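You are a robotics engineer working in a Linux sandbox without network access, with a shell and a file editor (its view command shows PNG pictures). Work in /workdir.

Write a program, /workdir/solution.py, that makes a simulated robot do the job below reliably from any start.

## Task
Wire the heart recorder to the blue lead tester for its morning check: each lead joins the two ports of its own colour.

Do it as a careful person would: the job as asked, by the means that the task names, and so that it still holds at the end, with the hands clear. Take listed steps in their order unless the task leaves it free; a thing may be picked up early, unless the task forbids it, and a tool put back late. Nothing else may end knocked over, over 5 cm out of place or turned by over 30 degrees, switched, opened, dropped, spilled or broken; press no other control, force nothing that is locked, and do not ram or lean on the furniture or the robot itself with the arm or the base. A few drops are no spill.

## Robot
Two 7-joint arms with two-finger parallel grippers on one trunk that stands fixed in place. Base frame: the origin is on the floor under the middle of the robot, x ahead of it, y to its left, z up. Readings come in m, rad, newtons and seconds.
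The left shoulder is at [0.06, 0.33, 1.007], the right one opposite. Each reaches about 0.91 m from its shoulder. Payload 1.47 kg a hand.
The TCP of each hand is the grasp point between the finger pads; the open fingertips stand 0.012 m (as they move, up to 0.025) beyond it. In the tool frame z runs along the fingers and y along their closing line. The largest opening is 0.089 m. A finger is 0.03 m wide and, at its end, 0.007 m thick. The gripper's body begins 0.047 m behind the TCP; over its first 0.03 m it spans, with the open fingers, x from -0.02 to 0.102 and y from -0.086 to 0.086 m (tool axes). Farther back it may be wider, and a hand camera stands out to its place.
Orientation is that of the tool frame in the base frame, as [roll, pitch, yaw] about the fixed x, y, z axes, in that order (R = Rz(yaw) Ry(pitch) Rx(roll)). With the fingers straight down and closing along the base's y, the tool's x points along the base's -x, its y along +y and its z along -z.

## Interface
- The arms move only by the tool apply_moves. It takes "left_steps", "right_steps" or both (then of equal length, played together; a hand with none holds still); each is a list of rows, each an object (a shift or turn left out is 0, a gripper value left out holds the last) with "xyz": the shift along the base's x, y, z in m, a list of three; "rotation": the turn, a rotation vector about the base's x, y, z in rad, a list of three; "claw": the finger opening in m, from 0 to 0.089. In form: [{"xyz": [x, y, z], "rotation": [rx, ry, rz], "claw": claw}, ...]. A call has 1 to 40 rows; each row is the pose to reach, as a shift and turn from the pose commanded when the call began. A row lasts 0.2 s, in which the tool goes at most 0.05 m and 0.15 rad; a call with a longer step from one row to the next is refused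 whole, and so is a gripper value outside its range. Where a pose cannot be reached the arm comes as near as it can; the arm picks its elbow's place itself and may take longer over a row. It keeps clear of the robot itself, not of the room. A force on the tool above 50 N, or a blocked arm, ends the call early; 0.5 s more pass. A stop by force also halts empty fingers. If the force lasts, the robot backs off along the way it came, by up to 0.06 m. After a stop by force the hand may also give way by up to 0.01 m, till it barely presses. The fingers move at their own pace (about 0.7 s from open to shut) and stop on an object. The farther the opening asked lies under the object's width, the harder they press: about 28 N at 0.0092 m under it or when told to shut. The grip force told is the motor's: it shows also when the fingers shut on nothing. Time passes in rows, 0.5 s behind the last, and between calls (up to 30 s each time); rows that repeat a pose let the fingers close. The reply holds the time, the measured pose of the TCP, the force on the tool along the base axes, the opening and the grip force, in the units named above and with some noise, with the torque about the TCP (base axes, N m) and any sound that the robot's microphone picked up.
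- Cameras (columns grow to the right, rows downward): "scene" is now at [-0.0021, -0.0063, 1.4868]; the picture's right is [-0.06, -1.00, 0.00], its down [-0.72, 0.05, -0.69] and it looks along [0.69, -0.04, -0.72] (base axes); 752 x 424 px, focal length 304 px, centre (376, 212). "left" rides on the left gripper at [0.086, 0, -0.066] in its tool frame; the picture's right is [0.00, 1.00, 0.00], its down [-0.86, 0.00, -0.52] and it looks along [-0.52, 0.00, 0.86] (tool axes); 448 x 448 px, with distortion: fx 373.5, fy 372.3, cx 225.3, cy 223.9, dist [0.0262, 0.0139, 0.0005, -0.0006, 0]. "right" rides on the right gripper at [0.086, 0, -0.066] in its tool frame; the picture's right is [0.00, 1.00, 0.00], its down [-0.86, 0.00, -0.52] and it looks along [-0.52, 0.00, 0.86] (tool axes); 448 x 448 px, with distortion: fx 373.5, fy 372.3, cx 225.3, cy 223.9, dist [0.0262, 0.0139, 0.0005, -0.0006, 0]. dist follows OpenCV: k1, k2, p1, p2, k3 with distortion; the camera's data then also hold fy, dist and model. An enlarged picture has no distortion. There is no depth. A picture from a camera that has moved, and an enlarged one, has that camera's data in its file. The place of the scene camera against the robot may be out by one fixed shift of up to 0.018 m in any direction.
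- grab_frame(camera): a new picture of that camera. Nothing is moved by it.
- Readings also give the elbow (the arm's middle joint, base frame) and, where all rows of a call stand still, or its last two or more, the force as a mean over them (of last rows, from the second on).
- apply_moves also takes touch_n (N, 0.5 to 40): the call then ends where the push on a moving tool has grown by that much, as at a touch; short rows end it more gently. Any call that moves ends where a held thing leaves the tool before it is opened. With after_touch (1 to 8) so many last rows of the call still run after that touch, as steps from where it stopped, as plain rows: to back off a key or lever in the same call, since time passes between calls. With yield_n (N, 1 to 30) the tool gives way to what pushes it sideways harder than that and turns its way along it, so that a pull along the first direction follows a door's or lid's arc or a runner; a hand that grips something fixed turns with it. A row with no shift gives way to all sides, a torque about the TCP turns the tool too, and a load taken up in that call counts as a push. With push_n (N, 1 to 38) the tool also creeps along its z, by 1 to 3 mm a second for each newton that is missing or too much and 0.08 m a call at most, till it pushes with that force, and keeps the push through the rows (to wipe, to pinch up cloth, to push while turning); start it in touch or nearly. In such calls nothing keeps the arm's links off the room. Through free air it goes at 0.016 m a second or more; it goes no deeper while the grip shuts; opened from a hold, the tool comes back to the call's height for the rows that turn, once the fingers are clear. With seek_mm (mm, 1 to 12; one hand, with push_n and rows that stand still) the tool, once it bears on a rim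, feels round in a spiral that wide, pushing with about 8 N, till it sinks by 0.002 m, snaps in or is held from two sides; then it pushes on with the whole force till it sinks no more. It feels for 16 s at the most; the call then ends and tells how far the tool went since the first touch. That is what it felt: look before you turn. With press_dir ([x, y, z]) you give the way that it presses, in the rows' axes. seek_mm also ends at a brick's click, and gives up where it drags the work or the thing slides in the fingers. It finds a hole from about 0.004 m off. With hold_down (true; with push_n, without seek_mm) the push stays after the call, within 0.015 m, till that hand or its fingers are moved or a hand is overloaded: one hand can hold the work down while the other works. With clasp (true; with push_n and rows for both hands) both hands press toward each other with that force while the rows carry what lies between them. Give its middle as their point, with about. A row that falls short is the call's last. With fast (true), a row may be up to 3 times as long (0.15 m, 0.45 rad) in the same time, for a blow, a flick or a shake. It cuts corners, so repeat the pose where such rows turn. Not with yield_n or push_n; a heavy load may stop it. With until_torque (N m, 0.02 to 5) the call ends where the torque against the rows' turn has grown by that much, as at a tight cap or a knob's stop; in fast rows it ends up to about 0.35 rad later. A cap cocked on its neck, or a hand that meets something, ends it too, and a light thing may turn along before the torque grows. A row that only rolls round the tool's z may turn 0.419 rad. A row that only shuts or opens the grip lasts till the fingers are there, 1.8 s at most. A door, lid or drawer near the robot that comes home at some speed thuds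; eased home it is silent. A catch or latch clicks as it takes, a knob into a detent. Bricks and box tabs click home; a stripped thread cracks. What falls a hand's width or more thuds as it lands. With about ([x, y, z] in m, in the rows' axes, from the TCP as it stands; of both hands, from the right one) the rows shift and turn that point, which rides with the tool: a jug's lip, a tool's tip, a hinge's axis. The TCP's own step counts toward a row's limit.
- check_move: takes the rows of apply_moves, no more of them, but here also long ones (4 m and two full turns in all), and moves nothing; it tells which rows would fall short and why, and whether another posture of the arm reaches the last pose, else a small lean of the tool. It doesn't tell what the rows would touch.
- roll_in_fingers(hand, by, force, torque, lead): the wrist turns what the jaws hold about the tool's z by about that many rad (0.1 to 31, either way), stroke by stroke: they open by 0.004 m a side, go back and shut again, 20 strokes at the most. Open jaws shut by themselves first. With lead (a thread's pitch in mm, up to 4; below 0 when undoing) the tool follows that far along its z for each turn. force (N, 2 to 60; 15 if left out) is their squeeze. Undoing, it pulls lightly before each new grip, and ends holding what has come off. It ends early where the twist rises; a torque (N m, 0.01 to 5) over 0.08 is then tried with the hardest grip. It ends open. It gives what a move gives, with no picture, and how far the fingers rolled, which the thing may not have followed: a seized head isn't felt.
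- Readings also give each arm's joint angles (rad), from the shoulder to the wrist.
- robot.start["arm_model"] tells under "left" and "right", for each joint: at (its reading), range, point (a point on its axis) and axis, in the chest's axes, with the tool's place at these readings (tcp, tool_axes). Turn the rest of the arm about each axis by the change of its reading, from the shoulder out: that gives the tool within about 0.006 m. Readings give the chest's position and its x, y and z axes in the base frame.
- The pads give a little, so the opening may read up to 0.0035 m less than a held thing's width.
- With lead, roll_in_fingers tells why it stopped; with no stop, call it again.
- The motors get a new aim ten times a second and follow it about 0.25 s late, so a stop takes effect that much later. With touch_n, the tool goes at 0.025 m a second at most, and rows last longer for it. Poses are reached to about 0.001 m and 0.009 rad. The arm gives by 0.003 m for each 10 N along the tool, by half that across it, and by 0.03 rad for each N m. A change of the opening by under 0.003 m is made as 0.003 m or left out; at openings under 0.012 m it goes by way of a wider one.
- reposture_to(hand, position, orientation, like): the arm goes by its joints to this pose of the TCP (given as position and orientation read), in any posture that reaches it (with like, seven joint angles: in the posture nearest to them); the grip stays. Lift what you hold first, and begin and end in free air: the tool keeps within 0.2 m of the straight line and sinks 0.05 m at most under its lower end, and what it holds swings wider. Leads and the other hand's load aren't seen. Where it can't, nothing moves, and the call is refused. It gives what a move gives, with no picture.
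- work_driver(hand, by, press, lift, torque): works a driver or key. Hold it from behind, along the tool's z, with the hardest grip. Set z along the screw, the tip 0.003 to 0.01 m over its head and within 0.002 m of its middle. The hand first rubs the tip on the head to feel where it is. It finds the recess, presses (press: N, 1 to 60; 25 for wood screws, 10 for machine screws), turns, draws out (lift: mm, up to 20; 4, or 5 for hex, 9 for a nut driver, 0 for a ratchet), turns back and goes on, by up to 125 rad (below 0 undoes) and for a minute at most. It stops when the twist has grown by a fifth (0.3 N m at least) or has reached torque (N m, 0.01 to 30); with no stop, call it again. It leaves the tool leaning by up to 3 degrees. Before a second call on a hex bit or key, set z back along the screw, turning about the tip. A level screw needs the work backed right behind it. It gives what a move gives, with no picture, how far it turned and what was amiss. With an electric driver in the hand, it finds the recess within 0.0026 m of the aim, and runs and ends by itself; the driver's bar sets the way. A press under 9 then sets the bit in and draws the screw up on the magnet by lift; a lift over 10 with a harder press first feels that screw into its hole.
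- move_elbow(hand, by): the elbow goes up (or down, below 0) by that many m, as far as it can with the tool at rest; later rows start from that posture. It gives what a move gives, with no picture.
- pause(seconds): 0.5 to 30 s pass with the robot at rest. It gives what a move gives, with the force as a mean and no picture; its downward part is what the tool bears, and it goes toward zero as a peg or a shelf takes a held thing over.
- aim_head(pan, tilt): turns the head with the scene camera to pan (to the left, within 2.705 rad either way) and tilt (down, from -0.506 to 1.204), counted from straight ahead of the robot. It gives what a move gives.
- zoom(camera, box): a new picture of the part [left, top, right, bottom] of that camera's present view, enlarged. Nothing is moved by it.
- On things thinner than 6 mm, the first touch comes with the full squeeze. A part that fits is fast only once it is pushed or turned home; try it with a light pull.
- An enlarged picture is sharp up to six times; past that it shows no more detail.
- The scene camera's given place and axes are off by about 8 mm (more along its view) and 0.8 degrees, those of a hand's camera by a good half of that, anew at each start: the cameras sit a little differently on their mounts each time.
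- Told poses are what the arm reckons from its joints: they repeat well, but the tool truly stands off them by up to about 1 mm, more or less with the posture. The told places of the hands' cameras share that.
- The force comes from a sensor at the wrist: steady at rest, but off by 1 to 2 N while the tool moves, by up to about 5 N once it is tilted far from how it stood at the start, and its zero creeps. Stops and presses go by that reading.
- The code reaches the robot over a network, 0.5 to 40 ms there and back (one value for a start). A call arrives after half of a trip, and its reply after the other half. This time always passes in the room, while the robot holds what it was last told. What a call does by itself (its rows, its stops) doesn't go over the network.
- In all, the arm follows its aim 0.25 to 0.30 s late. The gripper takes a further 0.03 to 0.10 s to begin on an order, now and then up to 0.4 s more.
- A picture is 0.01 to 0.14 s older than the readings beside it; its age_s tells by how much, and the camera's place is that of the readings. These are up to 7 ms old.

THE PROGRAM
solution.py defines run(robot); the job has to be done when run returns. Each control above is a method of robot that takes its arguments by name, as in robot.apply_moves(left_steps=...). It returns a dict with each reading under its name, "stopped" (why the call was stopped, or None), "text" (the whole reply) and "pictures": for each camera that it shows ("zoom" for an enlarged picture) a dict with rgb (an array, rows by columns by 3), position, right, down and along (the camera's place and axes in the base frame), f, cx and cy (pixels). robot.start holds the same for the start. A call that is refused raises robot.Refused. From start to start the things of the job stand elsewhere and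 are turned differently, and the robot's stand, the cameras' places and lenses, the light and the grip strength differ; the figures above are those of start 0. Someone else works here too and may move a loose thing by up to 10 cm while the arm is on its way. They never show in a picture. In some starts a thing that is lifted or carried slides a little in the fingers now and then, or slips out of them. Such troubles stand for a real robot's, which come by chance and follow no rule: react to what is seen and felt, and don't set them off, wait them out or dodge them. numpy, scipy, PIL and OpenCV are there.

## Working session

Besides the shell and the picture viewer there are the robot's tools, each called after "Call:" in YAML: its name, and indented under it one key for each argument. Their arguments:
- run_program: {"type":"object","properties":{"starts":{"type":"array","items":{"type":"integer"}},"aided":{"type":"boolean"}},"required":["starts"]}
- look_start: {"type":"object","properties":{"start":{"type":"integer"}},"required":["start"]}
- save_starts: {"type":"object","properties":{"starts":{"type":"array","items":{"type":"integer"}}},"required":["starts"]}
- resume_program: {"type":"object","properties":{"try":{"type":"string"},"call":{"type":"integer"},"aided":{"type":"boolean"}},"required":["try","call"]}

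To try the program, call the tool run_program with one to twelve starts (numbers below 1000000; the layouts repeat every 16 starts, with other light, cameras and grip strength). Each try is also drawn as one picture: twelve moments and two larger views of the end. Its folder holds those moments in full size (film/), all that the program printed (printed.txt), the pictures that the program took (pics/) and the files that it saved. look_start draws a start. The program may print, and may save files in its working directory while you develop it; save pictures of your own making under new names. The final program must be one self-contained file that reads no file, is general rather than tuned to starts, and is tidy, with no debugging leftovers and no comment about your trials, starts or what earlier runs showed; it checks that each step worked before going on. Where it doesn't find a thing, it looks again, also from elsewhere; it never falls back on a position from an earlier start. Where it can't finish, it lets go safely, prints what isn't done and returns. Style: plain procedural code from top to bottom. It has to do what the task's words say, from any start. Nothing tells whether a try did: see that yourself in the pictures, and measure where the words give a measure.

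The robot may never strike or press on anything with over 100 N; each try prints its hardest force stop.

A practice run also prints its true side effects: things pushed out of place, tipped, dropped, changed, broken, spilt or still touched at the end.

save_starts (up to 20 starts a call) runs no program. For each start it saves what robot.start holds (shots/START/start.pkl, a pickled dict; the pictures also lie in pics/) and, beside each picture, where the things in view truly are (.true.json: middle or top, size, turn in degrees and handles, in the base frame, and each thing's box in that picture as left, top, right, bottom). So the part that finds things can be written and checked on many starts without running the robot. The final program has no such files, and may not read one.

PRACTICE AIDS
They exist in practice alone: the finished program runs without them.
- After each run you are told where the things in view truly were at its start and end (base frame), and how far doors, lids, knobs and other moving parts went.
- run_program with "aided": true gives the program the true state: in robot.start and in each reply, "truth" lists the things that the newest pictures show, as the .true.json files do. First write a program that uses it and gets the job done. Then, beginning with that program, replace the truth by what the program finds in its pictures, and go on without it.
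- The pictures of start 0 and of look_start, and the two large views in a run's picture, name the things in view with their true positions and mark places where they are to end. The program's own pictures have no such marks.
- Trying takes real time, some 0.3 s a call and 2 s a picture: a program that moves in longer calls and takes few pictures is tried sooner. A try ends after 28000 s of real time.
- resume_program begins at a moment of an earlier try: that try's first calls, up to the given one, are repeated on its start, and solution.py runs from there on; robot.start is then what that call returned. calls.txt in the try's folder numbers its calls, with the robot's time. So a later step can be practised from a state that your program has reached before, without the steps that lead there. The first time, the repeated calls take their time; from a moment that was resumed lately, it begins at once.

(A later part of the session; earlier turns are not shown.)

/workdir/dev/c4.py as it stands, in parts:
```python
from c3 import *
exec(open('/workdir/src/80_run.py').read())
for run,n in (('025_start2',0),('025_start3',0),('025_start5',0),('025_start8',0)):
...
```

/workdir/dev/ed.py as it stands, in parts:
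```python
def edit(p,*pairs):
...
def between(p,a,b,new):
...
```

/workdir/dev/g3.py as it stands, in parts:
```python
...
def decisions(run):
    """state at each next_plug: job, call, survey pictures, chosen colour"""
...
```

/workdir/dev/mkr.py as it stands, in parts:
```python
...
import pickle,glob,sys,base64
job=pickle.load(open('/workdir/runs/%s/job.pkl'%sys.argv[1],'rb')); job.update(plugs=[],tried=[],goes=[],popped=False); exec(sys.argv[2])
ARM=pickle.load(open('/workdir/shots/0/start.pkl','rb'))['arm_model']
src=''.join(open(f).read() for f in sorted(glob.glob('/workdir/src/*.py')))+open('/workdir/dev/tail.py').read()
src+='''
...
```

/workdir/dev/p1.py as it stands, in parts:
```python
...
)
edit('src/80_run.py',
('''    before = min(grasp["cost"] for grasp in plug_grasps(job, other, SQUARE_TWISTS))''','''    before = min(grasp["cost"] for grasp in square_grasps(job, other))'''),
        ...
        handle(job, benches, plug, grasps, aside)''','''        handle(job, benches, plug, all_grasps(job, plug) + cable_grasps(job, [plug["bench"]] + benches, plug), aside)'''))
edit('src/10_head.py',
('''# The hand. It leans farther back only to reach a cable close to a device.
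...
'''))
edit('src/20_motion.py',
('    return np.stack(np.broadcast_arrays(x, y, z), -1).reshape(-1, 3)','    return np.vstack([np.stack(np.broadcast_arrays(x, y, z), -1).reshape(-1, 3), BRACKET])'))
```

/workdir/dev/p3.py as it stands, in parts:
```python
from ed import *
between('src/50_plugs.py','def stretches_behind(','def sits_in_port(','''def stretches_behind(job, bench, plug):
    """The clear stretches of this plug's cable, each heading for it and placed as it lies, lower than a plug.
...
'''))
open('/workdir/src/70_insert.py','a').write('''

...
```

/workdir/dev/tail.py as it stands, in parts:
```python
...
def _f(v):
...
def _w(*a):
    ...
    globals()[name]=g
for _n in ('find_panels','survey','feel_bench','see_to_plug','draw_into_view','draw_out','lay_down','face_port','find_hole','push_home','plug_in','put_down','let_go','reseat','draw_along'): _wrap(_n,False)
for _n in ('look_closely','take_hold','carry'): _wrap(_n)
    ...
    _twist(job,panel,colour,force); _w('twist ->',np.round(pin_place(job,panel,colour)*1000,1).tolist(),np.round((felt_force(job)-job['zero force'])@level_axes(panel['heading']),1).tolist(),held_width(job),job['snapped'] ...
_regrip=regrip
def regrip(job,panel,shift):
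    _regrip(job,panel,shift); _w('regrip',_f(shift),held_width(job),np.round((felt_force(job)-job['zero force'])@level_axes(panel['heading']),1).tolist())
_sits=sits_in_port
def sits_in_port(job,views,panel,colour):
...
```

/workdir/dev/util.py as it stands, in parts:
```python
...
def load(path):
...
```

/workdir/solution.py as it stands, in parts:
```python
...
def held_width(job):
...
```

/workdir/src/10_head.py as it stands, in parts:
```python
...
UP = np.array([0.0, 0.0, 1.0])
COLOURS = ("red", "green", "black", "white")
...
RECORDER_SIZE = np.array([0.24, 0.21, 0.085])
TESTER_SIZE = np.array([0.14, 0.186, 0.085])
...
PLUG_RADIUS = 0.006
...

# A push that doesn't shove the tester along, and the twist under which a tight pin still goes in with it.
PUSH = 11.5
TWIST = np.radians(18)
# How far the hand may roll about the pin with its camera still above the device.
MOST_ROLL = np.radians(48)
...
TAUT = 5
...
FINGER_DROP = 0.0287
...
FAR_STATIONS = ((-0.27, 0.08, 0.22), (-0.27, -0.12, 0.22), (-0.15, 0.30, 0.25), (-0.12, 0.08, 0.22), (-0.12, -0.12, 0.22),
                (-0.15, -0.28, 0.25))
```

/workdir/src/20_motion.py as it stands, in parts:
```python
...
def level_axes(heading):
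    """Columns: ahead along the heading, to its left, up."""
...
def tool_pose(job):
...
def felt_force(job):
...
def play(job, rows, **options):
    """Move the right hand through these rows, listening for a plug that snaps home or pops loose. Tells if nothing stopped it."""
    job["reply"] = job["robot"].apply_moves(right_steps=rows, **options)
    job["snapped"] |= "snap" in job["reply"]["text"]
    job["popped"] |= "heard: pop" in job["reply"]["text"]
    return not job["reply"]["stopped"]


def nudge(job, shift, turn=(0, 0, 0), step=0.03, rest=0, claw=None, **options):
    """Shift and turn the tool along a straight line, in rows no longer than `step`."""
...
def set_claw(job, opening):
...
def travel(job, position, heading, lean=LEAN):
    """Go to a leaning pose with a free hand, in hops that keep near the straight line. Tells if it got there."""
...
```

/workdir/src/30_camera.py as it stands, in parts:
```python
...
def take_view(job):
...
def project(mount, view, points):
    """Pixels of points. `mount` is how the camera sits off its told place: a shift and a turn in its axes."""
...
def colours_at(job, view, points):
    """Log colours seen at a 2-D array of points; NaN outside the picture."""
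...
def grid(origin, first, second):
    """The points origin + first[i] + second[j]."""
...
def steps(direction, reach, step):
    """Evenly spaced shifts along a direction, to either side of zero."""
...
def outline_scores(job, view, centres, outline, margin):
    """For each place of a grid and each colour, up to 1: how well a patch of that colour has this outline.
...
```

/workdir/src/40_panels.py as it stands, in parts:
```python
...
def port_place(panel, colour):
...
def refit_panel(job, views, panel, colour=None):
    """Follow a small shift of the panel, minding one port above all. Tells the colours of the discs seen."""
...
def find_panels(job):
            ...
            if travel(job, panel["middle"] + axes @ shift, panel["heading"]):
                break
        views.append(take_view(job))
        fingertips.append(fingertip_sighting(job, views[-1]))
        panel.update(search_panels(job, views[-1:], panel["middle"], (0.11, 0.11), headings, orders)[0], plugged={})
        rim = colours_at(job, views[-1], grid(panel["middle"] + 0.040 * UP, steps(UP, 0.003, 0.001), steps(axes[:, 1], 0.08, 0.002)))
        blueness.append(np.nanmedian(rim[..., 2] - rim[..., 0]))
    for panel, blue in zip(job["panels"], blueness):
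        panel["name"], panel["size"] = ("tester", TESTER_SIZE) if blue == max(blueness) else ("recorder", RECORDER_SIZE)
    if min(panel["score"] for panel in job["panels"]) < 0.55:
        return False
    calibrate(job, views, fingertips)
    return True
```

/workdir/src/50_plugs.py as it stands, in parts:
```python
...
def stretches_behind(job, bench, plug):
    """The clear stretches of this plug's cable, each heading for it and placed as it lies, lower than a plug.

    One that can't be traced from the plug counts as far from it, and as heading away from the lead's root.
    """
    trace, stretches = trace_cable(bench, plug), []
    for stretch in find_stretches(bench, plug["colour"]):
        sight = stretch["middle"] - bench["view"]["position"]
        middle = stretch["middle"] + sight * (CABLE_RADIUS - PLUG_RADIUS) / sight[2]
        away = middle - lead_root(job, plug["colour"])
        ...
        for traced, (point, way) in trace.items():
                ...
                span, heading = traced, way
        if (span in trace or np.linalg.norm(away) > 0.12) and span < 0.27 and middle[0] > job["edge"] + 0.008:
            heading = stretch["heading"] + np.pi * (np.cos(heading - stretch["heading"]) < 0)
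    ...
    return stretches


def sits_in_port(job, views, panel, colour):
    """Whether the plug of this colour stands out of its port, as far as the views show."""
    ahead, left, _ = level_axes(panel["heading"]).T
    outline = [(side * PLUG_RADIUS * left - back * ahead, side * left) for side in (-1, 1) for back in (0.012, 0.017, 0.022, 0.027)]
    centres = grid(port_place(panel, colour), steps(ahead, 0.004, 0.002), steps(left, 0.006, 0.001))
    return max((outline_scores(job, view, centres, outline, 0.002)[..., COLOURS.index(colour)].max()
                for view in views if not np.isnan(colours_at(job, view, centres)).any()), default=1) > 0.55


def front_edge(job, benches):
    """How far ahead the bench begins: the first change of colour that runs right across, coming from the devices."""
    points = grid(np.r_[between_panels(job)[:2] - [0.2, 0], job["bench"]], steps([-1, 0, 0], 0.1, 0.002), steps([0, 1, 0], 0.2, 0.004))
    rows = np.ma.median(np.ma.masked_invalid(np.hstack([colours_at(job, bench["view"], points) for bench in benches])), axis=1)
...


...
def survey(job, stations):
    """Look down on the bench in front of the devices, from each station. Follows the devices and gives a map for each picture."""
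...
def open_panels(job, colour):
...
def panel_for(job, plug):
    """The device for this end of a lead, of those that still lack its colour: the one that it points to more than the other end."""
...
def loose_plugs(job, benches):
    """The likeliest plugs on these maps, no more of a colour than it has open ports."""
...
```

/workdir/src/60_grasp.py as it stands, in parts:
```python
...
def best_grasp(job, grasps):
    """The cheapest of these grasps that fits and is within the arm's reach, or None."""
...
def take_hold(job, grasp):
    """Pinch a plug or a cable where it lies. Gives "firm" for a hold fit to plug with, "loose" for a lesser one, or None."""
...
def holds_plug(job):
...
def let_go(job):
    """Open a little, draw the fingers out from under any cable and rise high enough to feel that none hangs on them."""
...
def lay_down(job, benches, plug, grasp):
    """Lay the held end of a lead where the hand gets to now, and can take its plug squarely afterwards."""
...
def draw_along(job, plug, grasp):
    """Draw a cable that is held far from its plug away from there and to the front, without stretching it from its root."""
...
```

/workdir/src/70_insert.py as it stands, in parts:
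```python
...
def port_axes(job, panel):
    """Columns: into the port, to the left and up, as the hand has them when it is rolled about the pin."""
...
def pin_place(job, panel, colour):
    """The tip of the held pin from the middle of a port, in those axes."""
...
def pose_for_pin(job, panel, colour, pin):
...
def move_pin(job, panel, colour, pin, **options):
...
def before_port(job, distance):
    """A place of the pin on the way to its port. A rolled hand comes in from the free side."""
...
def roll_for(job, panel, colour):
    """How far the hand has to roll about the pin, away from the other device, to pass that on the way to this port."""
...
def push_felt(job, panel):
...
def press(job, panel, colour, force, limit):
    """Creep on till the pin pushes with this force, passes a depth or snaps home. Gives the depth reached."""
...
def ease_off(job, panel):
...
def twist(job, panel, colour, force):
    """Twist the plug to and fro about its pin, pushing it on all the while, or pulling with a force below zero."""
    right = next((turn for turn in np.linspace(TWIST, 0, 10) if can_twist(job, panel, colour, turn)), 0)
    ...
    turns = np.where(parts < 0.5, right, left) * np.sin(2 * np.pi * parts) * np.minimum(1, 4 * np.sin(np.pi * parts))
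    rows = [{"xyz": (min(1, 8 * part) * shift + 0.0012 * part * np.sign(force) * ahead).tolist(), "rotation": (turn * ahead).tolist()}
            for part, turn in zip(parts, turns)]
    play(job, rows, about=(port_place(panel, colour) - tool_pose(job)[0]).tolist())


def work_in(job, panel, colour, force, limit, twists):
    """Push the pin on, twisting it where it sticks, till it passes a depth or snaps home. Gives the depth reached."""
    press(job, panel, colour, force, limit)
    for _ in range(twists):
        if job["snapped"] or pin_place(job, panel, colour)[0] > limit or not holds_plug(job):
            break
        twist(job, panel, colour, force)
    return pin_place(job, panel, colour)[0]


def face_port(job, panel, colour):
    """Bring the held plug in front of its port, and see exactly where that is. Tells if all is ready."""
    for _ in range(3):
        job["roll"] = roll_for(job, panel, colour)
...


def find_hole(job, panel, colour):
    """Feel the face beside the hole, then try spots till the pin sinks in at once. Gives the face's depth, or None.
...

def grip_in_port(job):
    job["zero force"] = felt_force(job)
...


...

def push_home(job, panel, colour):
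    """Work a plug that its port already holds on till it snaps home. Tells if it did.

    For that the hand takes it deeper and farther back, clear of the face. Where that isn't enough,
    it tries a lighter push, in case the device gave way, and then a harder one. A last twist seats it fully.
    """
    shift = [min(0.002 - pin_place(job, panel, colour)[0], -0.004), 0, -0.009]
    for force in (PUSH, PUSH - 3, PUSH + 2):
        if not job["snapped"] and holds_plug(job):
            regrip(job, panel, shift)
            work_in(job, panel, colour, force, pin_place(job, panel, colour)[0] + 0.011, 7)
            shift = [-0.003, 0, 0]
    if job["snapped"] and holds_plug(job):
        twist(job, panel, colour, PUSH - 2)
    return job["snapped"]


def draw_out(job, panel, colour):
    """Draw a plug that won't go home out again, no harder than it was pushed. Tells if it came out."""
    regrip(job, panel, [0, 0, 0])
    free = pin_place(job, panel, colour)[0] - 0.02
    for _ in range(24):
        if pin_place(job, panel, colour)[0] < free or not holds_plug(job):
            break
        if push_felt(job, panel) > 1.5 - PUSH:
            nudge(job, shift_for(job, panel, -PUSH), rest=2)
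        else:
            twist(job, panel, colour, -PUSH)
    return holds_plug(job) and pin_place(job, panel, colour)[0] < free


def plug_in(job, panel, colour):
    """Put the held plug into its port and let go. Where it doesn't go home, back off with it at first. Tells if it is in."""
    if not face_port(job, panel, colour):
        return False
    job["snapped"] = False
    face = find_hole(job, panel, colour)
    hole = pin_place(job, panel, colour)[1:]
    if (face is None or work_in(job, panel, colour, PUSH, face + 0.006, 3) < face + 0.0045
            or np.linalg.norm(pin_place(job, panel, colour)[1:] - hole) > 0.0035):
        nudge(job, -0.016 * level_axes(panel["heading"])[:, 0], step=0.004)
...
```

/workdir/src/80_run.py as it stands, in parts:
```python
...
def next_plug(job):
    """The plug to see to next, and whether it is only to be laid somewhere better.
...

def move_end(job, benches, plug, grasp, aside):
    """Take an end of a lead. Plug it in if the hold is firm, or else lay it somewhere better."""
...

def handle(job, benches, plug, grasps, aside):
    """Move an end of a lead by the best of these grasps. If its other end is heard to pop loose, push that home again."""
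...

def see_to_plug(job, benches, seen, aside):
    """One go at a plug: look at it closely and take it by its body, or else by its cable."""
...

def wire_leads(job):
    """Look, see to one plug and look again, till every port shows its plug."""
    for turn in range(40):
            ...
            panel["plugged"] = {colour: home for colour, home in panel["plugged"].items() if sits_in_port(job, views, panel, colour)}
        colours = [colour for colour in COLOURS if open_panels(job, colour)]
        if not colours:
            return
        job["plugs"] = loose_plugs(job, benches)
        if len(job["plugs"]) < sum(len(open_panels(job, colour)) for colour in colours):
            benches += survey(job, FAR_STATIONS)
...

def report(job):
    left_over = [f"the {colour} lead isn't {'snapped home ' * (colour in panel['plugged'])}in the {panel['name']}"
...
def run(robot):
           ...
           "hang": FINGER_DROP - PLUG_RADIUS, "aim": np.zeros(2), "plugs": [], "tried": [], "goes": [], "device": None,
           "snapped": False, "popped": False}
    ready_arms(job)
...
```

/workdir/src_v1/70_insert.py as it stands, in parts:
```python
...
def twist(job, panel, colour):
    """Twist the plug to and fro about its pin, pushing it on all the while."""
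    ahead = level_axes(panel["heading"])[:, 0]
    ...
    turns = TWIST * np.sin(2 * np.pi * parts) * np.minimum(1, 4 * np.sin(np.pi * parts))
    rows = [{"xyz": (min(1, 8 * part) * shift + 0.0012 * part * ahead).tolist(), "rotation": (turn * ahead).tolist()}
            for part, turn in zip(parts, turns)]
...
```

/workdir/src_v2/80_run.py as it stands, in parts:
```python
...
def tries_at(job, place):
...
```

```bash
cd /workdir/dev; cat > g8.py <<'E'
from g3 import *
def score(job,view,panel,colour,backs):
    ahead, left, _ = level_axes(panel["heading"]).T
    outline = [(side * PLUG_RADIUS * left - back * ahead, side * left) for side in (-1, 1) for back in backs]
    centres = grid(port_place(panel, colour), steps(ahead, 0.004, 0.002), steps(left, 0.006, 0.001))
    return '%.2f%s'%(outline_scores(job, view, centres, outline, 0.002)[..., COLOURS.index(colour)].max(),'?'*int(np.isnan(colours_at(job, view, centres)).any()))
for run,lo,hi in (('038_start84',730,1010),('038_start60',1250,1700)):
    for job,surv,m,col,mid in decisions(run):
        if not lo<surv[0]<hi: continue
        p=job['panels'][1]
        print(run,surv,[score(job,load(m[s]),p,'black',(0.012, 0.017, 0.022, 0.027)) for s in surv],[project(job['mount'],load(m[s]),port_place(p,'black')).round().tolist() for s in surv[:3]])
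E
python3 g8.py | cut -c1-220; python3 pv.py 038_start84 3 1.3 915 917 920
```

```text
038_start84 [736, 738, 741] ['0.55', '0.84', '0.41?'] [[257.0, 11.0], [52.0, 11.0], [459.0, 9.0]]
038_start84 [748, 750, 753] ['0.58', '0.89', '0.41?'] [[256.0, 11.0], [55.0, 11.0], [461.0, 9.0]]
038_start84 [760, 762, 765] ['0.61', '0.76', '0.39?'] [[256.0, 10.0], [52.0, 8.0], [461.0, 8.0]]
038_start84 [772, 774, 777] ['0.59', '0.81', '0.38?'] [[257.0, 11.0], [53.0, 11.0], [461.0, 7.0]]
038_start84 [784, 786, 789] ['0.62', '0.82', '0.39?'] [[256.0, 10.0], [54.0, 10.0], [461.0, 7.0]]
038_start84 [844, 846, 848] ['0.81', '0.33', '0.26?'] [[53.0, 7.0], [256.0, 8.0], [463.0, 6.0]]
038_start84 [855, 857, 860] ['0.35', '0.83', '0.32?'] [[256.0, 9.0], [54.0, 8.0], [462.0, 5.0]]
038_start84 [867, 869, 872] ['0.38', '0.80', '0.30?'] [[256.0, 7.0], [53.0, 7.0], [462.0, 6.0]]
038_start84 [879, 881, 884] ['0.34', '0.80', '0.30?'] [[256.0, 8.0], [52.0, 6.0], [461.0, 6.0]]
038_start84 [891, 893, 896] ['0.38', '0.85', '0.27?'] [[256.0, 9.0], [54.0, 8.0], [461.0, 6.0]]
038_start84 [903, 905, 908] ['0.31', '0.84', '0.33?'] [[257.0, 7.0], [52.0, 7.0], [462.0, 6.0]]
038_start84 [915, 917, 920, 923, 925, 928, 932, 934, 936] ['0.28', '0.76?', '0.29?', '0.00?', '0.68', '0.00?', '0.00?', '0.99', '0.76'] [[255.0, 7.0], [53.0, 6.0], [462.0, 5.0]]
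038_start84 [943, 945, 948, 951, 953, 956, 960, 962, 964] ['0.33', '0.77', '0.29?', '0.00?', '0.63', '0.00?', '0.00?', '0.99', '0.76'] [[257.0, 7.0], [53.0, 6.0], [463.0, 4.0]]
038_start84 [971, 973, 976, 979, 981, 984, 988, 990, 992] ['0.27', '0.82', '0.31?', '0.00?', '0.58', '0.00?', '0.00?', '0.99', '0.75'] [[256.0, 7.0], [54.0, 7.0], [462.0, 5.0]]
038_start84 [999, 1001, 1004, 1007, 1009, 1012, 1016, 1018, 1020] ['0.34', '0.76?', '0.26?', '0.00?', '0.70', '0.00?', '0.00?', '0.99', '0.70'] [[256.0, 9.0], [52.0, 5.0], [462.0, 4.0]]
038_start60 [1254, 1256, 1259] ['0.63', '0.74', '0.50?'] [[240.0, 37.0], [24.0, 36.0], [460.0, 32.0]]
038_start60 [1271, 1273, 1275] ['0.57', '0.74', '0.00?'] [[38.0, 29.0], [253.0, 31.0], [472.0, 28.0]]
038_start60 [1299, 1301, 1303] ['0.59', '0.73', '0.00?'] [[36.0, 32.0], [253.0, 33.0], [472.0, 30.0]]
038_start60 [1315, 1317, 1319, 1322, 1324, 1327, 1331, 1333, 1335] ['0.58', '0.65', '0.00?', '0.00?', '0.79', '0.00?', '0.00?', '0.57', '0.17?'] [[39.0, 30.0], [252.0, 32.0], [470.0, 29.0]]
038_start60 [1363, 1365, 1367, 1370, 1372, 1375, 1379, 1381, 1383] ['0.55', '0.54', '0.00?', '0.00?', '0.82', '0.00?', '0.00?', '0.72', '0.22?'] [[36.0, 29.0], [252.0, 32.0], [471.0, 27.0]]
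038_start60 [1409, 1411, 1413, 1416, 1418, 1421, 1425, 1427, 1429] ['0.60', '0.51', '0.00?', '0.00?', '0.81', '0.00?', '0.00?', '0.71', '0.12?'] [[38.0, 32.0], [253.0, 32.0], [473.0, 28.0]]
038_start60 [1673, 1675, 1677, 1680, 1682, 1685, 1689, 1691, 1693] ['0.57', '0.73', '0.00?', '0.00?', '0.84', '0.00?', '0.00?', '0.92', '0.39?'] [[42.0, 34.0], [257.0, 34.0], [478.0, 28.0]]
```

View /workdir/dev/a.png

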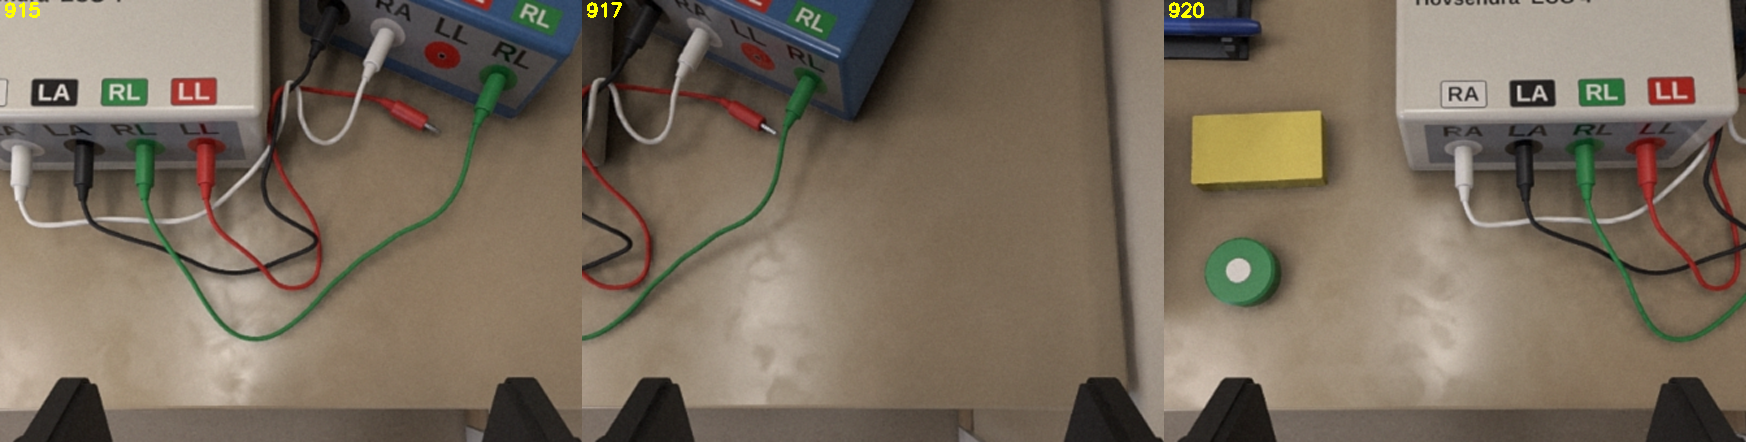

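```bash
cd /workdir/dev; python3 - <<'E'
from ed import *
between('src/50_plugs.py','def sits_in_port(','def front_edge(','''def sits_in_port(job, views, panel, colour):
    """Whether the plug of this colour stands out of its port. Where these views don't show it, look from nearer."""
    port, axes = port_place(panel, colour), level_axes(panel["heading"])
    ahead, left, _ = axes.T
    outline = [(side * PLUG_RADIUS * left - back * ahead, side * left) for side in (-1, 1) for back in (0.012, 0.017, 0.022, 0.027)]
    centres = grid(port, steps(ahead, 0.004, 0.002), steps(left, 0.006, 0.001))
    nearer = (take_view(job) for aside in (0, 0.06, -0.06) if travel(job, port + axes @ [-0.10, aside, 0.14], panel["heading"]))
    return any(outline_scores(job, view, centres, outline, 0.002)[..., COLOURS.index(colour)].max() > 0.55
               for view in itertools.chain(views, nearer))


''')
edit('src/50_plugs.py',
('''    One that can't be traced from the plug counts as far from it, and as heading away from the lead's root.
''','''    One that can't be traced from the plug counts as far from it, and as heading away from the lead's root.
    Just in front of that root the cable hangs in the air.
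'''),
('''        if (span in trace or np.linalg.norm(away) > 0.12) and span < 0.27 and''','''        if (span in trace or np.linalg.norm(away[:2] + [0.06, 0]) > 0.05) and span < 0.27 and'''))
edit('src/10_head.py',
('''# A push that doesn't shove the tester along, and the twist under which a tight pin still goes in with it.
PUSH = 11.5
TWIST = np.radians(18)
''','''# The push on a plug, one that doesn't shove the light tester along, and the twist under which a tight pin still goes in.
PUSH = 11.5
LIGHT_PUSH = 8.5
TWIST = np.radians(18)
# How far the pin may go on once it is held by its port, and how far aside, before the device must have given way.
MOST_DEPTH = 0.011
MOST_DRIFT = 0.0045
'''))
edit('src/40_panels.py',
('''        panel["name"], panel["size"] = ("tester", TESTER_SIZE) if blue == max(blueness) else ("recorder", RECORDER_SIZE)
''','''        if blue == max(blueness):
            panel.update(name="tester", size=TESTER_SIZE, push=LIGHT_PUSH)
        else:
            panel.update(name="recorder", size=RECORDER_SIZE, push=PUSH)
'''))
edit('src/70_insert.py',
('''    """Twist the plug to and fro about its pin, pushing it on all the while, or pulling with a force below zero."""''',
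 '''    """Twist the plug to and fro about its pin, pushing it on all the while."""'''),
('''0.0012 * part * np.sign(force) * ahead''','''0.0012 * part * ahead'''),
('''    play(job, rows, about=(port_place(panel, colour) - tool_pose(job)[0]).tolist())
''','''    drift = pin_place(job, panel, colour)[1] * port_axes(job, panel)[:, 1]
    play(job, rows, about=(port_place(panel, colour) + drift - tool_pose(job)[0]).tolist())
'''))
between('src/70_insert.py','def work_in(','def face_port(','''def work_in(job, panel, colour, force, limit, twists):
    """Push the pin on, twisting it where it sticks, till it passes a depth, drifts aside or snaps home. Gives the way it went."""
    start = pin_place(job, panel, colour)
    press(job, panel, colour, force, limit)
    for _ in range(twists):
        depth, left, _ = pin_place(job, panel, colour)
        if job["snapped"] or depth > limit or abs(left - start[1]) > MOST_DRIFT or not holds_plug(job):
            break
        twist(job, panel, colour, force)
    return pin_place(job, panel, colour) - start


''')
between('src/70_insert.py','def grip_in_port(',None,'''def push_home(job, panel, colour):
    """With the open fingers round a plug that its port already holds: work it on till it snaps home, seat it and let go.

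    Where it doesn't snap, the next push on this device is lighter if that gave way, and else harder.
    """
    job["zero force"] = felt_force(job)
    set_claw(job, 0)
    nudge(job, (0, 0, 0), rest=2)
    if holds_plug(job):
        on, aside, _ = work_in(job, panel, colour, panel["push"], pin_place(job, panel, colour)[0] + MOST_DEPTH, 14)
        if job["snapped"]:
            twist(job, panel, colour, min(panel["push"], PUSH - 2))
        else:
            panel["push"] += -1 if on > MOST_DEPTH or abs(aside) > MOST_DRIFT else 1.5
        ease_off(job, panel)
    panel["plugged"][colour] = job["snapped"]
    let_go(job)


def plug_in(job, panel, colour):
    """Put the held plug into its port. Tells if it went in; where it doesn't, back off with it.

    Once the port holds it, the hand takes it anew, deeper and farther back, so that the fingers stay clear of the face.
    """
    if not face_port(job, panel, colour):
        return False
    job["snapped"] = False
    face = find_hole(job, panel, colour)
    hole = pin_place(job, panel, colour)[1:]
    if (face is None or np.linalg.norm(work_in(job, panel, colour, PUSH, face + 0.006, 3)[1:]) > 0.0035
            or pin_place(job, panel, colour)[0] < face + 0.0045):
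        nudge(job, -0.016 * level_axes(panel["heading"])[:, 0], step=0.004)
        move_pin(job, panel, colour, before_port(job, 0.03), touch_n=TAUT)
        return False
    job["aim"] += np.clip(hole - job["aim"], -0.002, 0.002) / 3
    back = min(0.002 - pin_place(job, panel, colour)[0], -0.004)
    ease_off(job, panel)
    set_claw(job, 2 * PLUG_RADIUS + 0.007)
    nudge(job, port_axes(job, panel) @ [back, 0, -0.009], rest=2)
    push_home(job, panel, colour)
    return True


def reseat(job, panel, colour):
    """Take a plug that stands in its port but isn't home, and push it on."""
    job["tried"].append(port_place(panel, colour))
    job["hang"], job["snapped"] = FINGER_DROP - PLUG_RADIUS, False
    job["roll"] = roll_for(job, panel, colour)
    set_claw(job, 2 * PLUG_RADIUS + 0.007)
    if travel(job, pose_for_pin(job, panel, colour, before_port(job, 0.04))[0] + 0.05 * UP, panel["heading"]):
        refit_panel(job, [take_view(job)], panel)
        way = ((-0.005, 0, 0.03), np.r_[0.002, job["aim"] - [0, 0.009]])
        if all(move_pin(job, panel, colour, pin, step=0.005, rest=2, touch_n=4) for pin in way):
            push_home(job, panel, colour)
        else:
            let_go(job)
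''')
between('src/80_run.py','def move_end(','def see_to_plug(','''def move_end(job, benches, plug, grasps, aside):
    """Take an end of a lead by the best of these grasps. Plug it in if the hold is firm, or else lay it somewhere better."""
    panel, grasp = panel_for(job, plug), best_grasp(job, grasps)
    if grasp is None:
        job["tried"].append(plug["middle"])
        return
    hold = take_hold(job, grasp)
    if hold == "firm" and not aside:
        if plug_in(job, panel, plug["colour"]):
            return
        job["tried"].append(port_place(panel, plug["colour"]))
    job["tried"].append(grasp["pinch"])
    if hold is None:
        let_go(job)
    elif grasp["span"] > 0.092:
        draw_along(job, plug, grasp)
    else:
        lay_down(job, benches, plug, grasp)


''')
s=open('/workdir/src/80_run.py').read().replace(' handle(job',' move_end(job'); open('/workdir/src/80_run.py','w').write(s)
between('src/80_run.py','def wire_leads(','def report(','''def see_to_loose_end(job, benches, colours):
    """One go at a loose end of one of these leads. If its other end is heard to pop, that no longer counts as home."""
    job["plugs"] = loose_plugs(job, benches)
    if len(job["plugs"]) < sum(len(open_panels(job, colour)) for colour in colours):
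        benches = benches + survey(job, FAR_STATIONS)
        job["plugs"] = loose_plugs(job, benches)
    plug, aside = next_plug(job) if job["plugs"] else (None, True)
    colour = plug["colour"] if plug else colours[len(job["goes"]) % len(colours)]
    ...
''') if 0 else None
edit('src/80_run.py',
('''        colours = [colour for colour in COLOURS if open_panels(job, colour)]
        if not colours:
            return
        job["plugs"] = loose_plugs(job, benches)
''','''        unseated = [(panel, colour) for panel in job["panels"] for colour, home in panel["plugged"].items()
                    if not home and tries_at(job, port_place(panel, colour), 0.02) < 5]
        if unseated:
            reseat(job, *unseated[0])
            continue
        colours = [colour for colour in COLOURS if open_panels(job, colour)]
        if not colours:
            return
        job["plugs"] = loose_plugs(job, benches)
'''),
('''"snapped": False, "popped": False}''','''"lead": None, "snapped": False}'''),
('''    hold = take_hold(job, grasp)
''','''    job["lead"] = plug["colour"]
    hold = take_hold(job, grasp)
'''),
('''till every port shows its plug."""''','''till every port shows its plug and each has snapped home."""'''))
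edit('src/20_motion.py',
('''    """Move the right hand through these rows, listening for a plug that snaps home or pops loose. Tells if nothing stopped it."""
''','''    """Move the right hand through these rows. Tells if nothing stopped it.

    It listens for a plug that snaps home, and for the other end of the lead in hand popping loose.
    """
'''),
('''    job["popped"] |= "heard: pop" in job["reply"]["text"]
''','''    for panel in job["panels"] if "heard: pop" in job["reply"]["text"] else []:
        if job["lead"] in panel["plugged"]:
            panel["plugged"][job["lead"]] = False
'''))
E
cd ..; sed -n '/^def wire_leads/,$p' src/80_run.py; grep -n "snap" runs/038_start60/log.txt | head -3; grep -h "pop" runs/*/log.txt | cut -c1-250 | head
```

```text
def wire_leads(job):
    """Look, see to one plug and look again, till every port shows its plug and each has snapped home."""
    for turn in range(40):
        benches = survey(job, NEAR_STATIONS)
        views = [bench["view"] for bench in benches]
        for panel in job["panels"]:
            panel["plugged"] = {colour: home for colour, home in panel["plugged"].items() if sits_in_port(job, views, panel, colour)}
        unseated = [(panel, colour) for panel in job["panels"] for colour, home in panel["plugged"].items()
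                    if not home and tries_at(job, port_place(panel, colour), 0.02) < 5]
        if unseated:
            reseat(job, *unseated[0])
            continue
        colours = [colour for colour in COLOURS if open_panels(job, colour)]
        if not colours:
            return
        job["plugs"] = loose_plugs(job, benches)
        if len(job["plugs"]) < sum(len(open_panels(job, colour)) for colour in colours):
            benches += survey(job, FAR_STATIONS)
            job["plugs"] = loose_plugs(job, benches)
        if job["plugs"]:
            see_to_plug(job, benches, *next_plug(job))
        else:
            draw_into_view(job, benches, colours[turn % len(colours)])


def report(job):
    left_over = [f"the {colour} lead isn't {'snapped home ' * (colour in panel['plugged'])}in the {panel['name']}"
                 for panel in job["panels"] for colour in COLOURS if not panel["plugged"].get(colour)]
    print("Not done: " + "; ".join(left_over) + "." if left_over else "Done: each lead joins the two ports of its colour.")


def run(robot):
    job = {"robot": robot, "reply": robot.start, "right bound": -0.40, "mount": np.zeros(6), "bench": USUAL_BENCH,
           "hang": FINGER_DROP - PLUG_RADIUS, "aim": np.zeros(2), "plugs": [], "tried": [], "goes": [], "device": None,
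           "lead": None, "snapped": False}
    ready_arms(job)
    if not (find_panels(job) or find_panels(job)):
        print("Not done: the two rows of ports weren't found, and no lead is plugged in.")
        return
    benches = survey(job, NEAR_STATIONS)
    if not feel_bench(job, benches):
        print("Not done: the bench wasn't felt where it was seen, and no lead is plugged in.")
        return
    job["edge"] = front_edge(job, benches)
    try:
        wire_leads(job)
    except (robot.Refused, RuntimeError) as trouble:
        print(f"Stopped early: {trouble}.")
        set_claw(job, held_width(job) + 0.01)
    report(job)
139:      !! #179 apply_moves [0.6581, -0.0352, 0.7974] [-9.0, 0.1, 0.7] 0.0124 None ['heard: snap']
185:      !! #239 apply_moves [0.6603, 0.0065, 0.7986] [-5.4, 1.7, -2.1] 0.0124 None ['heard: snap']
230:      !! #302 apply_moves [0.6615, 0.0903, 0.7957] [-9.2, 0.8, -0.6] 0.0124 None ['heard: snap']
  !! #942 reposture_to [0.3786, 0.0773, 0.9477] [-3.9, 2.1, 0.2] 0.0837 stopped (right hand): the force on the tool passed its limit at 96 N (the readings are from after the stop); the commanded pose is now the measured one ['heard: pop, pop, thud, t
  !! #953 reposture_to [0.3277, 0.0067, 0.9604] [-1.1, -0.1, 0.8] 0.0888 None ['heard: pop, thud, thud, thud, thud']
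      !! #1036 apply_moves [0.5661, -0.1657, 0.7714] [-1.4, 0.7, -0.4] 0.0029 stopped in row 1 (right hand): the force on the tool changed by as much as was asked; the commanded pose now lies on the row's line, as far along as the tool got ['heard: p
!! #245 apply_moves [0.651, 0.0074, 0.7972] [1.6, -2.3, 1.7] 0.0124 None ['heard: pop']
```

```bash
cd /workdir/dev; python3 - <<'E'
from ed import *
edit('src/70_insert.py',('before_port(job, 0.04))[0] + 0.05 * UP','before_port(job, 0.05))[0] + 0.04 * UP'))
edit('dev/tail.py',("'draw_into_view','draw_out',","'draw_into_view',"),
('''_regrip=regrip
def regrip(job,panel,shift):
    _regrip(job,panel,shift); _w('regrip',_f(shift),held_width(job),np.round((felt_force(job)-job['zero force'])@level_axes(panel['heading']),1).tolist())
''','''_ph=push_home
def push_home(job,panel,colour):
    _w('regrip [0]',np.round(pin_place(job,panel,colour)*1000,1).tolist(),'push',panel['push']); _ph(job,panel,colour)
    if not panel['plugged'][colour]: _w('!! NOSNAP',panel['name'],colour,'push now',panel['push'])
'''))
edit('dev/mkr.py',("popped=False)","lead=None); [p.setdefault('push',8.5 if p['name']=='tester' else 11.5) for p in job['panels']]"))
E
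cat sum.py; cat > x21.py <<'E'
def experiment(job):
    global work_in
    real=work_in; cut=[]
    def short(job,panel,colour,force,limit,twists):
        if twists>3 and colour=='white' and not cut:
            cut.append(1); twists=0; force=6
            r=real(job,panel,colour,force,limit,twists); panel['push']-=1.5; return r
        return real(job,panel,colour,force,limit,twists)
    work_in=short
    wire_leads(job); report(job)
    # pull the recorder's green plug till it pops, leave it, and let the loop mend it
    panel=job['panels'][0]; colour='green'; job['hang']=FINGER_DROP-PLUG_RADIUS; job['roll']=0; job['lead']=colour
    set_claw(job,0.019); travel(job,pose_for_pin(job,panel,colour,(-0.04,0,0))[0]+0.05*UP,panel['heading'])
    for pin in ((-0.005,0,0.03),(0.008,0,-0.009)): move_pin(job,panel,colour,pin,step=0.005,rest=2,touch_n=4)
    job['zero force']=felt_force(job); set_claw(job,0); nudge(job,(0,0,0),rest=2)
    for _ in range(30):
        nudge(job,-0.001*level_axes(panel['heading'])[:,0],rest=2); _w('pull',np.round(pin_place(job,panel,colour)*1000,1).tolist(),push_felt(job,panel),held_width(job))
        if not panel['plugged'][colour]: break
    ease_off(job,panel); let_go(job); take_view(job)
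    wire_leads(job)
E
python3 mkr.py 038_start60 "R,T=job['panels']; T.update(middle=__import__('numpy').array([0.7365,-0.1924,0.7821]),heading=-0.0479,plugged={'black':True,'red':True}); job['device']=T" x21.py; grep -n "^495\|^494\|^496" ../runs/038_start60/calls.txt | cut -c1-120; python3 -m py_compile ../solution.py
```

```text
import sys,re,glob
# one line for each go at a plug
for d in sys.argv[1:]:
  for f in sorted(glob.glob('/workdir/runs/%s*/log.txt'%d),key=lambda f:(f.split('/')[-2][:3],int(f.split('start')[1].split('/')[0]))):
    print('==',f.split('/')[-2]); cur=None; probes=0; h='0'
    for l in open(f):
        s=l.strip()
        g=lambda k:(re.search(k+r':(\[[^\]]*\]|[^,}]*)',s) or [0,'?'])[1]
        if s.startswith('= next_plug'):
            cur=['%-5s'%g('colour'),'%.3f,%.3f'%tuple(eval(g('middle'))[:2]),'ASIDE' if s.endswith('True]') else '']; probes=0
        elif s.startswith('> see_to_plug') or s.startswith('> draw_into_view'):
            cur=cur or ['UNSEEN']; cur.append(s.split()[2]); h=None
        elif s.startswith('< survey') and s.split()[2] not in '3': print('     survey',s.split()[2])
        elif s.startswith('< look_closely'): cur.append('nolook' if 'None' in s else 's'+g('score')[1:4]); h=g('heading')
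        elif s.startswith('> take_hold'): cur.append(('h%d tw%.0f'%(float(h)*57.3,((float(g('heading'))-float(h))*57.3+180)%360-180) if h and h!='?' else '')+(' CABLE%s(%.3f,%.3f)'%('-LOW'*(float(g('lean'))>0.8),*eval(g('pinch'))[:2]) if float(g('radius'))<0.003 else '')+' c%.0f/%.0f'%(float(g('clutter')),float(g('cost'))))
        elif s.startswith('= touch_down') and cur is not None: cur.append('z'+('%.1f'%(1000*float(s.split('d=')[1])) if 'd=' in s else 'None'))
        elif s.startswith('< take_hold'): cur.append(s.split()[2])
        elif s.startswith('hang'): cur.append('g%.1f'%(1000*float(s.split()[3])))
        elif s.startswith('< face_port') and 'False' in s: cur.append('NOFACE')
        elif s.startswith('< carry') and 'False' in s: cur.append('NOCARRY')
        elif re.match(r'press (3.5|4.0)',s): probes+=1
        elif s.startswith('< find_hole'): cur.append('p%d f%s'%(probes-1,'None' if 'None' in s else '%.1f'%(1000*float(s.split()[2]))))
        elif re.match(r'press (1\d|8)',s): cur.append('>%s'%(s.split('[')[1].split(',')[0]))
        elif s.startswith('twist'): cur.append('~%s'%(s.split('[')[1].split(',')[0]))
        elif s.startswith('regrip'): cur.append('R')
        elif 'heard: snap' in s and cur: cur.append('*')
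        elif s.startswith('< push_home') and 'False' in s: cur.append('NOSNAP')
        elif s.startswith('< plug_in'): cur.append('OK' if 'True' in s else 'FAIL')
        elif s.startswith(('> lay_down','> draw_along')): cur.append('LAY')
        elif s.startswith('< draw_out'): cur.append('OUT'+s.split()[2])
        elif s.startswith('> carry') and cur and cur[-1]=='LAY': cur.append('(%.3f,%.3f h%d)'%(*eval(s[8:s.index(']')+1])[:2],57.3*float(s[s.index(']')+1:].split()[0])))
        elif s.startswith('< see_to_plug') or s.startswith('< draw_into_view'): print('  ',*cur); cur=None
        elif s.startswith('!!') or s.startswith('END') or 'Error' in s or s.startswith('Refused'): print('    ',s[:260])
    if cur: print('  ',*cur,'...')
494:494 938.0 s reposture_to
495:495 938.0 s grab_frame
496:496 942.1 s reposture_to
```

Call:
resume_program:
  try: "038_start60"
  call: 495

```text
start 60: the program ran to its end; ended at 2013 s after 407 calls; force stops 0; side effects: none; picture: runs/039_start60/film.png
truly, at the start (base frame, m): green lead middle [0.571, -0.2, 0.744]; green plug middle [0.542, -0.013, 0.749], turned -34.0 degrees; green plug middle [0.59, -0.392, 0.746], turned 45.0 degrees; white lead middle [0.553, -0.09, 0.743]; white plug middle [0.552, 0.105, 0.746], turned 21.0 degrees; white plug middle [0.563, -0.286, 0.746], turned 7.0 degrees; red lead middle [0.625, -0.074, 0.742]; red plug middle [0.624, 0.122, 0.746], turned 6.0 degrees; red plug middle [0.626, -0.27, 0.746], turned 6.0 degrees; black lead middle [0.658, -0.078, 0.742]; black plug middle [0.658, 0.118, 0.746], turned 5.0 degrees; black plug middle [0.658, -0.274, 0.746], turned 6.0 degrees; round tape measure middle [0.6, 0.23, 0.749], turned -90.0 degrees; rounds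 card middle [0.645, 0.328, 0.797], turned 180.0 degrees; thick memo pad middle [0.695, 0.223, 0.748], turned -87.0 degrees; small ward tablet middle [0.645, 0.405, 0.802], turned 180.0 degrees
truly, at the end (base frame, m): green lead middle [0.639, -0.145, 0.769]; green plug middle [0.68, 0.005, 0.782], turned 80.0 degrees; white lead middle [0.633, -0.065, 0.765]; white plug middle [0.682, 0.089, 0.782], turned -87.0 degrees; red lead middle [0.625, -0.126, 0.762]; red plug middle [0.68, -0.036, 0.782], turned 84.0 degrees; black lead middle [0.628, -0.058, 0.766]; black plug middle [0.681, 0.048, 0.782], turned 89.0 degrees; round tape measure middle [0.6, 0.23, 0.749], turned -90.0 degrees; thick memo pad middle [0.695, 0.223, 0.748], turned -87.0 degrees; rounds card middle [0.645, 0.328, 0.797], turned 180.0 degrees; heart recorder middle [0.813, 0.025, 0.783], turned -91.0 degrees; desk file holder middle [0.645, 0.37, 0.76], turned -90.0 degrees; small ward tablet middle [0.645, 0.405, 0.802], turned 180.0 degrees; chart marker middle [0.791, 0.295, 0.758], turned -90.0 degrees
Done: each lead joins the two ports of its colour.
Not done: the green lead isn't snapped home in the tester.
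```

```bash
cd /workdir && python3 dev/sum.py 039_start60 | head -100 && wc -l src/* && cat build.sh
```

```text
== 039_start60
     !! NOSNAP tester white push now 8.5
   white 0.558,-0.246  #7 s.81 h-91 tw0 c1/1 z0.3 firm g12.0 p1 f-0.1 >7.2 R OK
     !! high hop 3 True [0.6486, -0.1672, 0.8448]
   89 src/10_head.py
  262 src/20_motion.py
   77 src/30_camera.py
  132 src/40_panels.py
  229 src/50_plugs.py
  256 src/60_grasp.py
  206 src/70_insert.py
  158 src/80_run.py
 1409 total
#!/bin/sh
cd /workdir; if [ "$1" = final ]; then cat src/*.py > solution.py; else cat src/*.py dev/tail.py > solution.py; fi
python3 -m py_compile solution.py && wc -l solution.pyTraceback (most recent call last):
  File "/workdir/dev/sum.py", line 25, in <module>
    elif s.startswith('regrip'): cur.append('R')
                                 ^^^^^^^^^^
AttributeError: 'NoneType' object has no attribute 'append'
```

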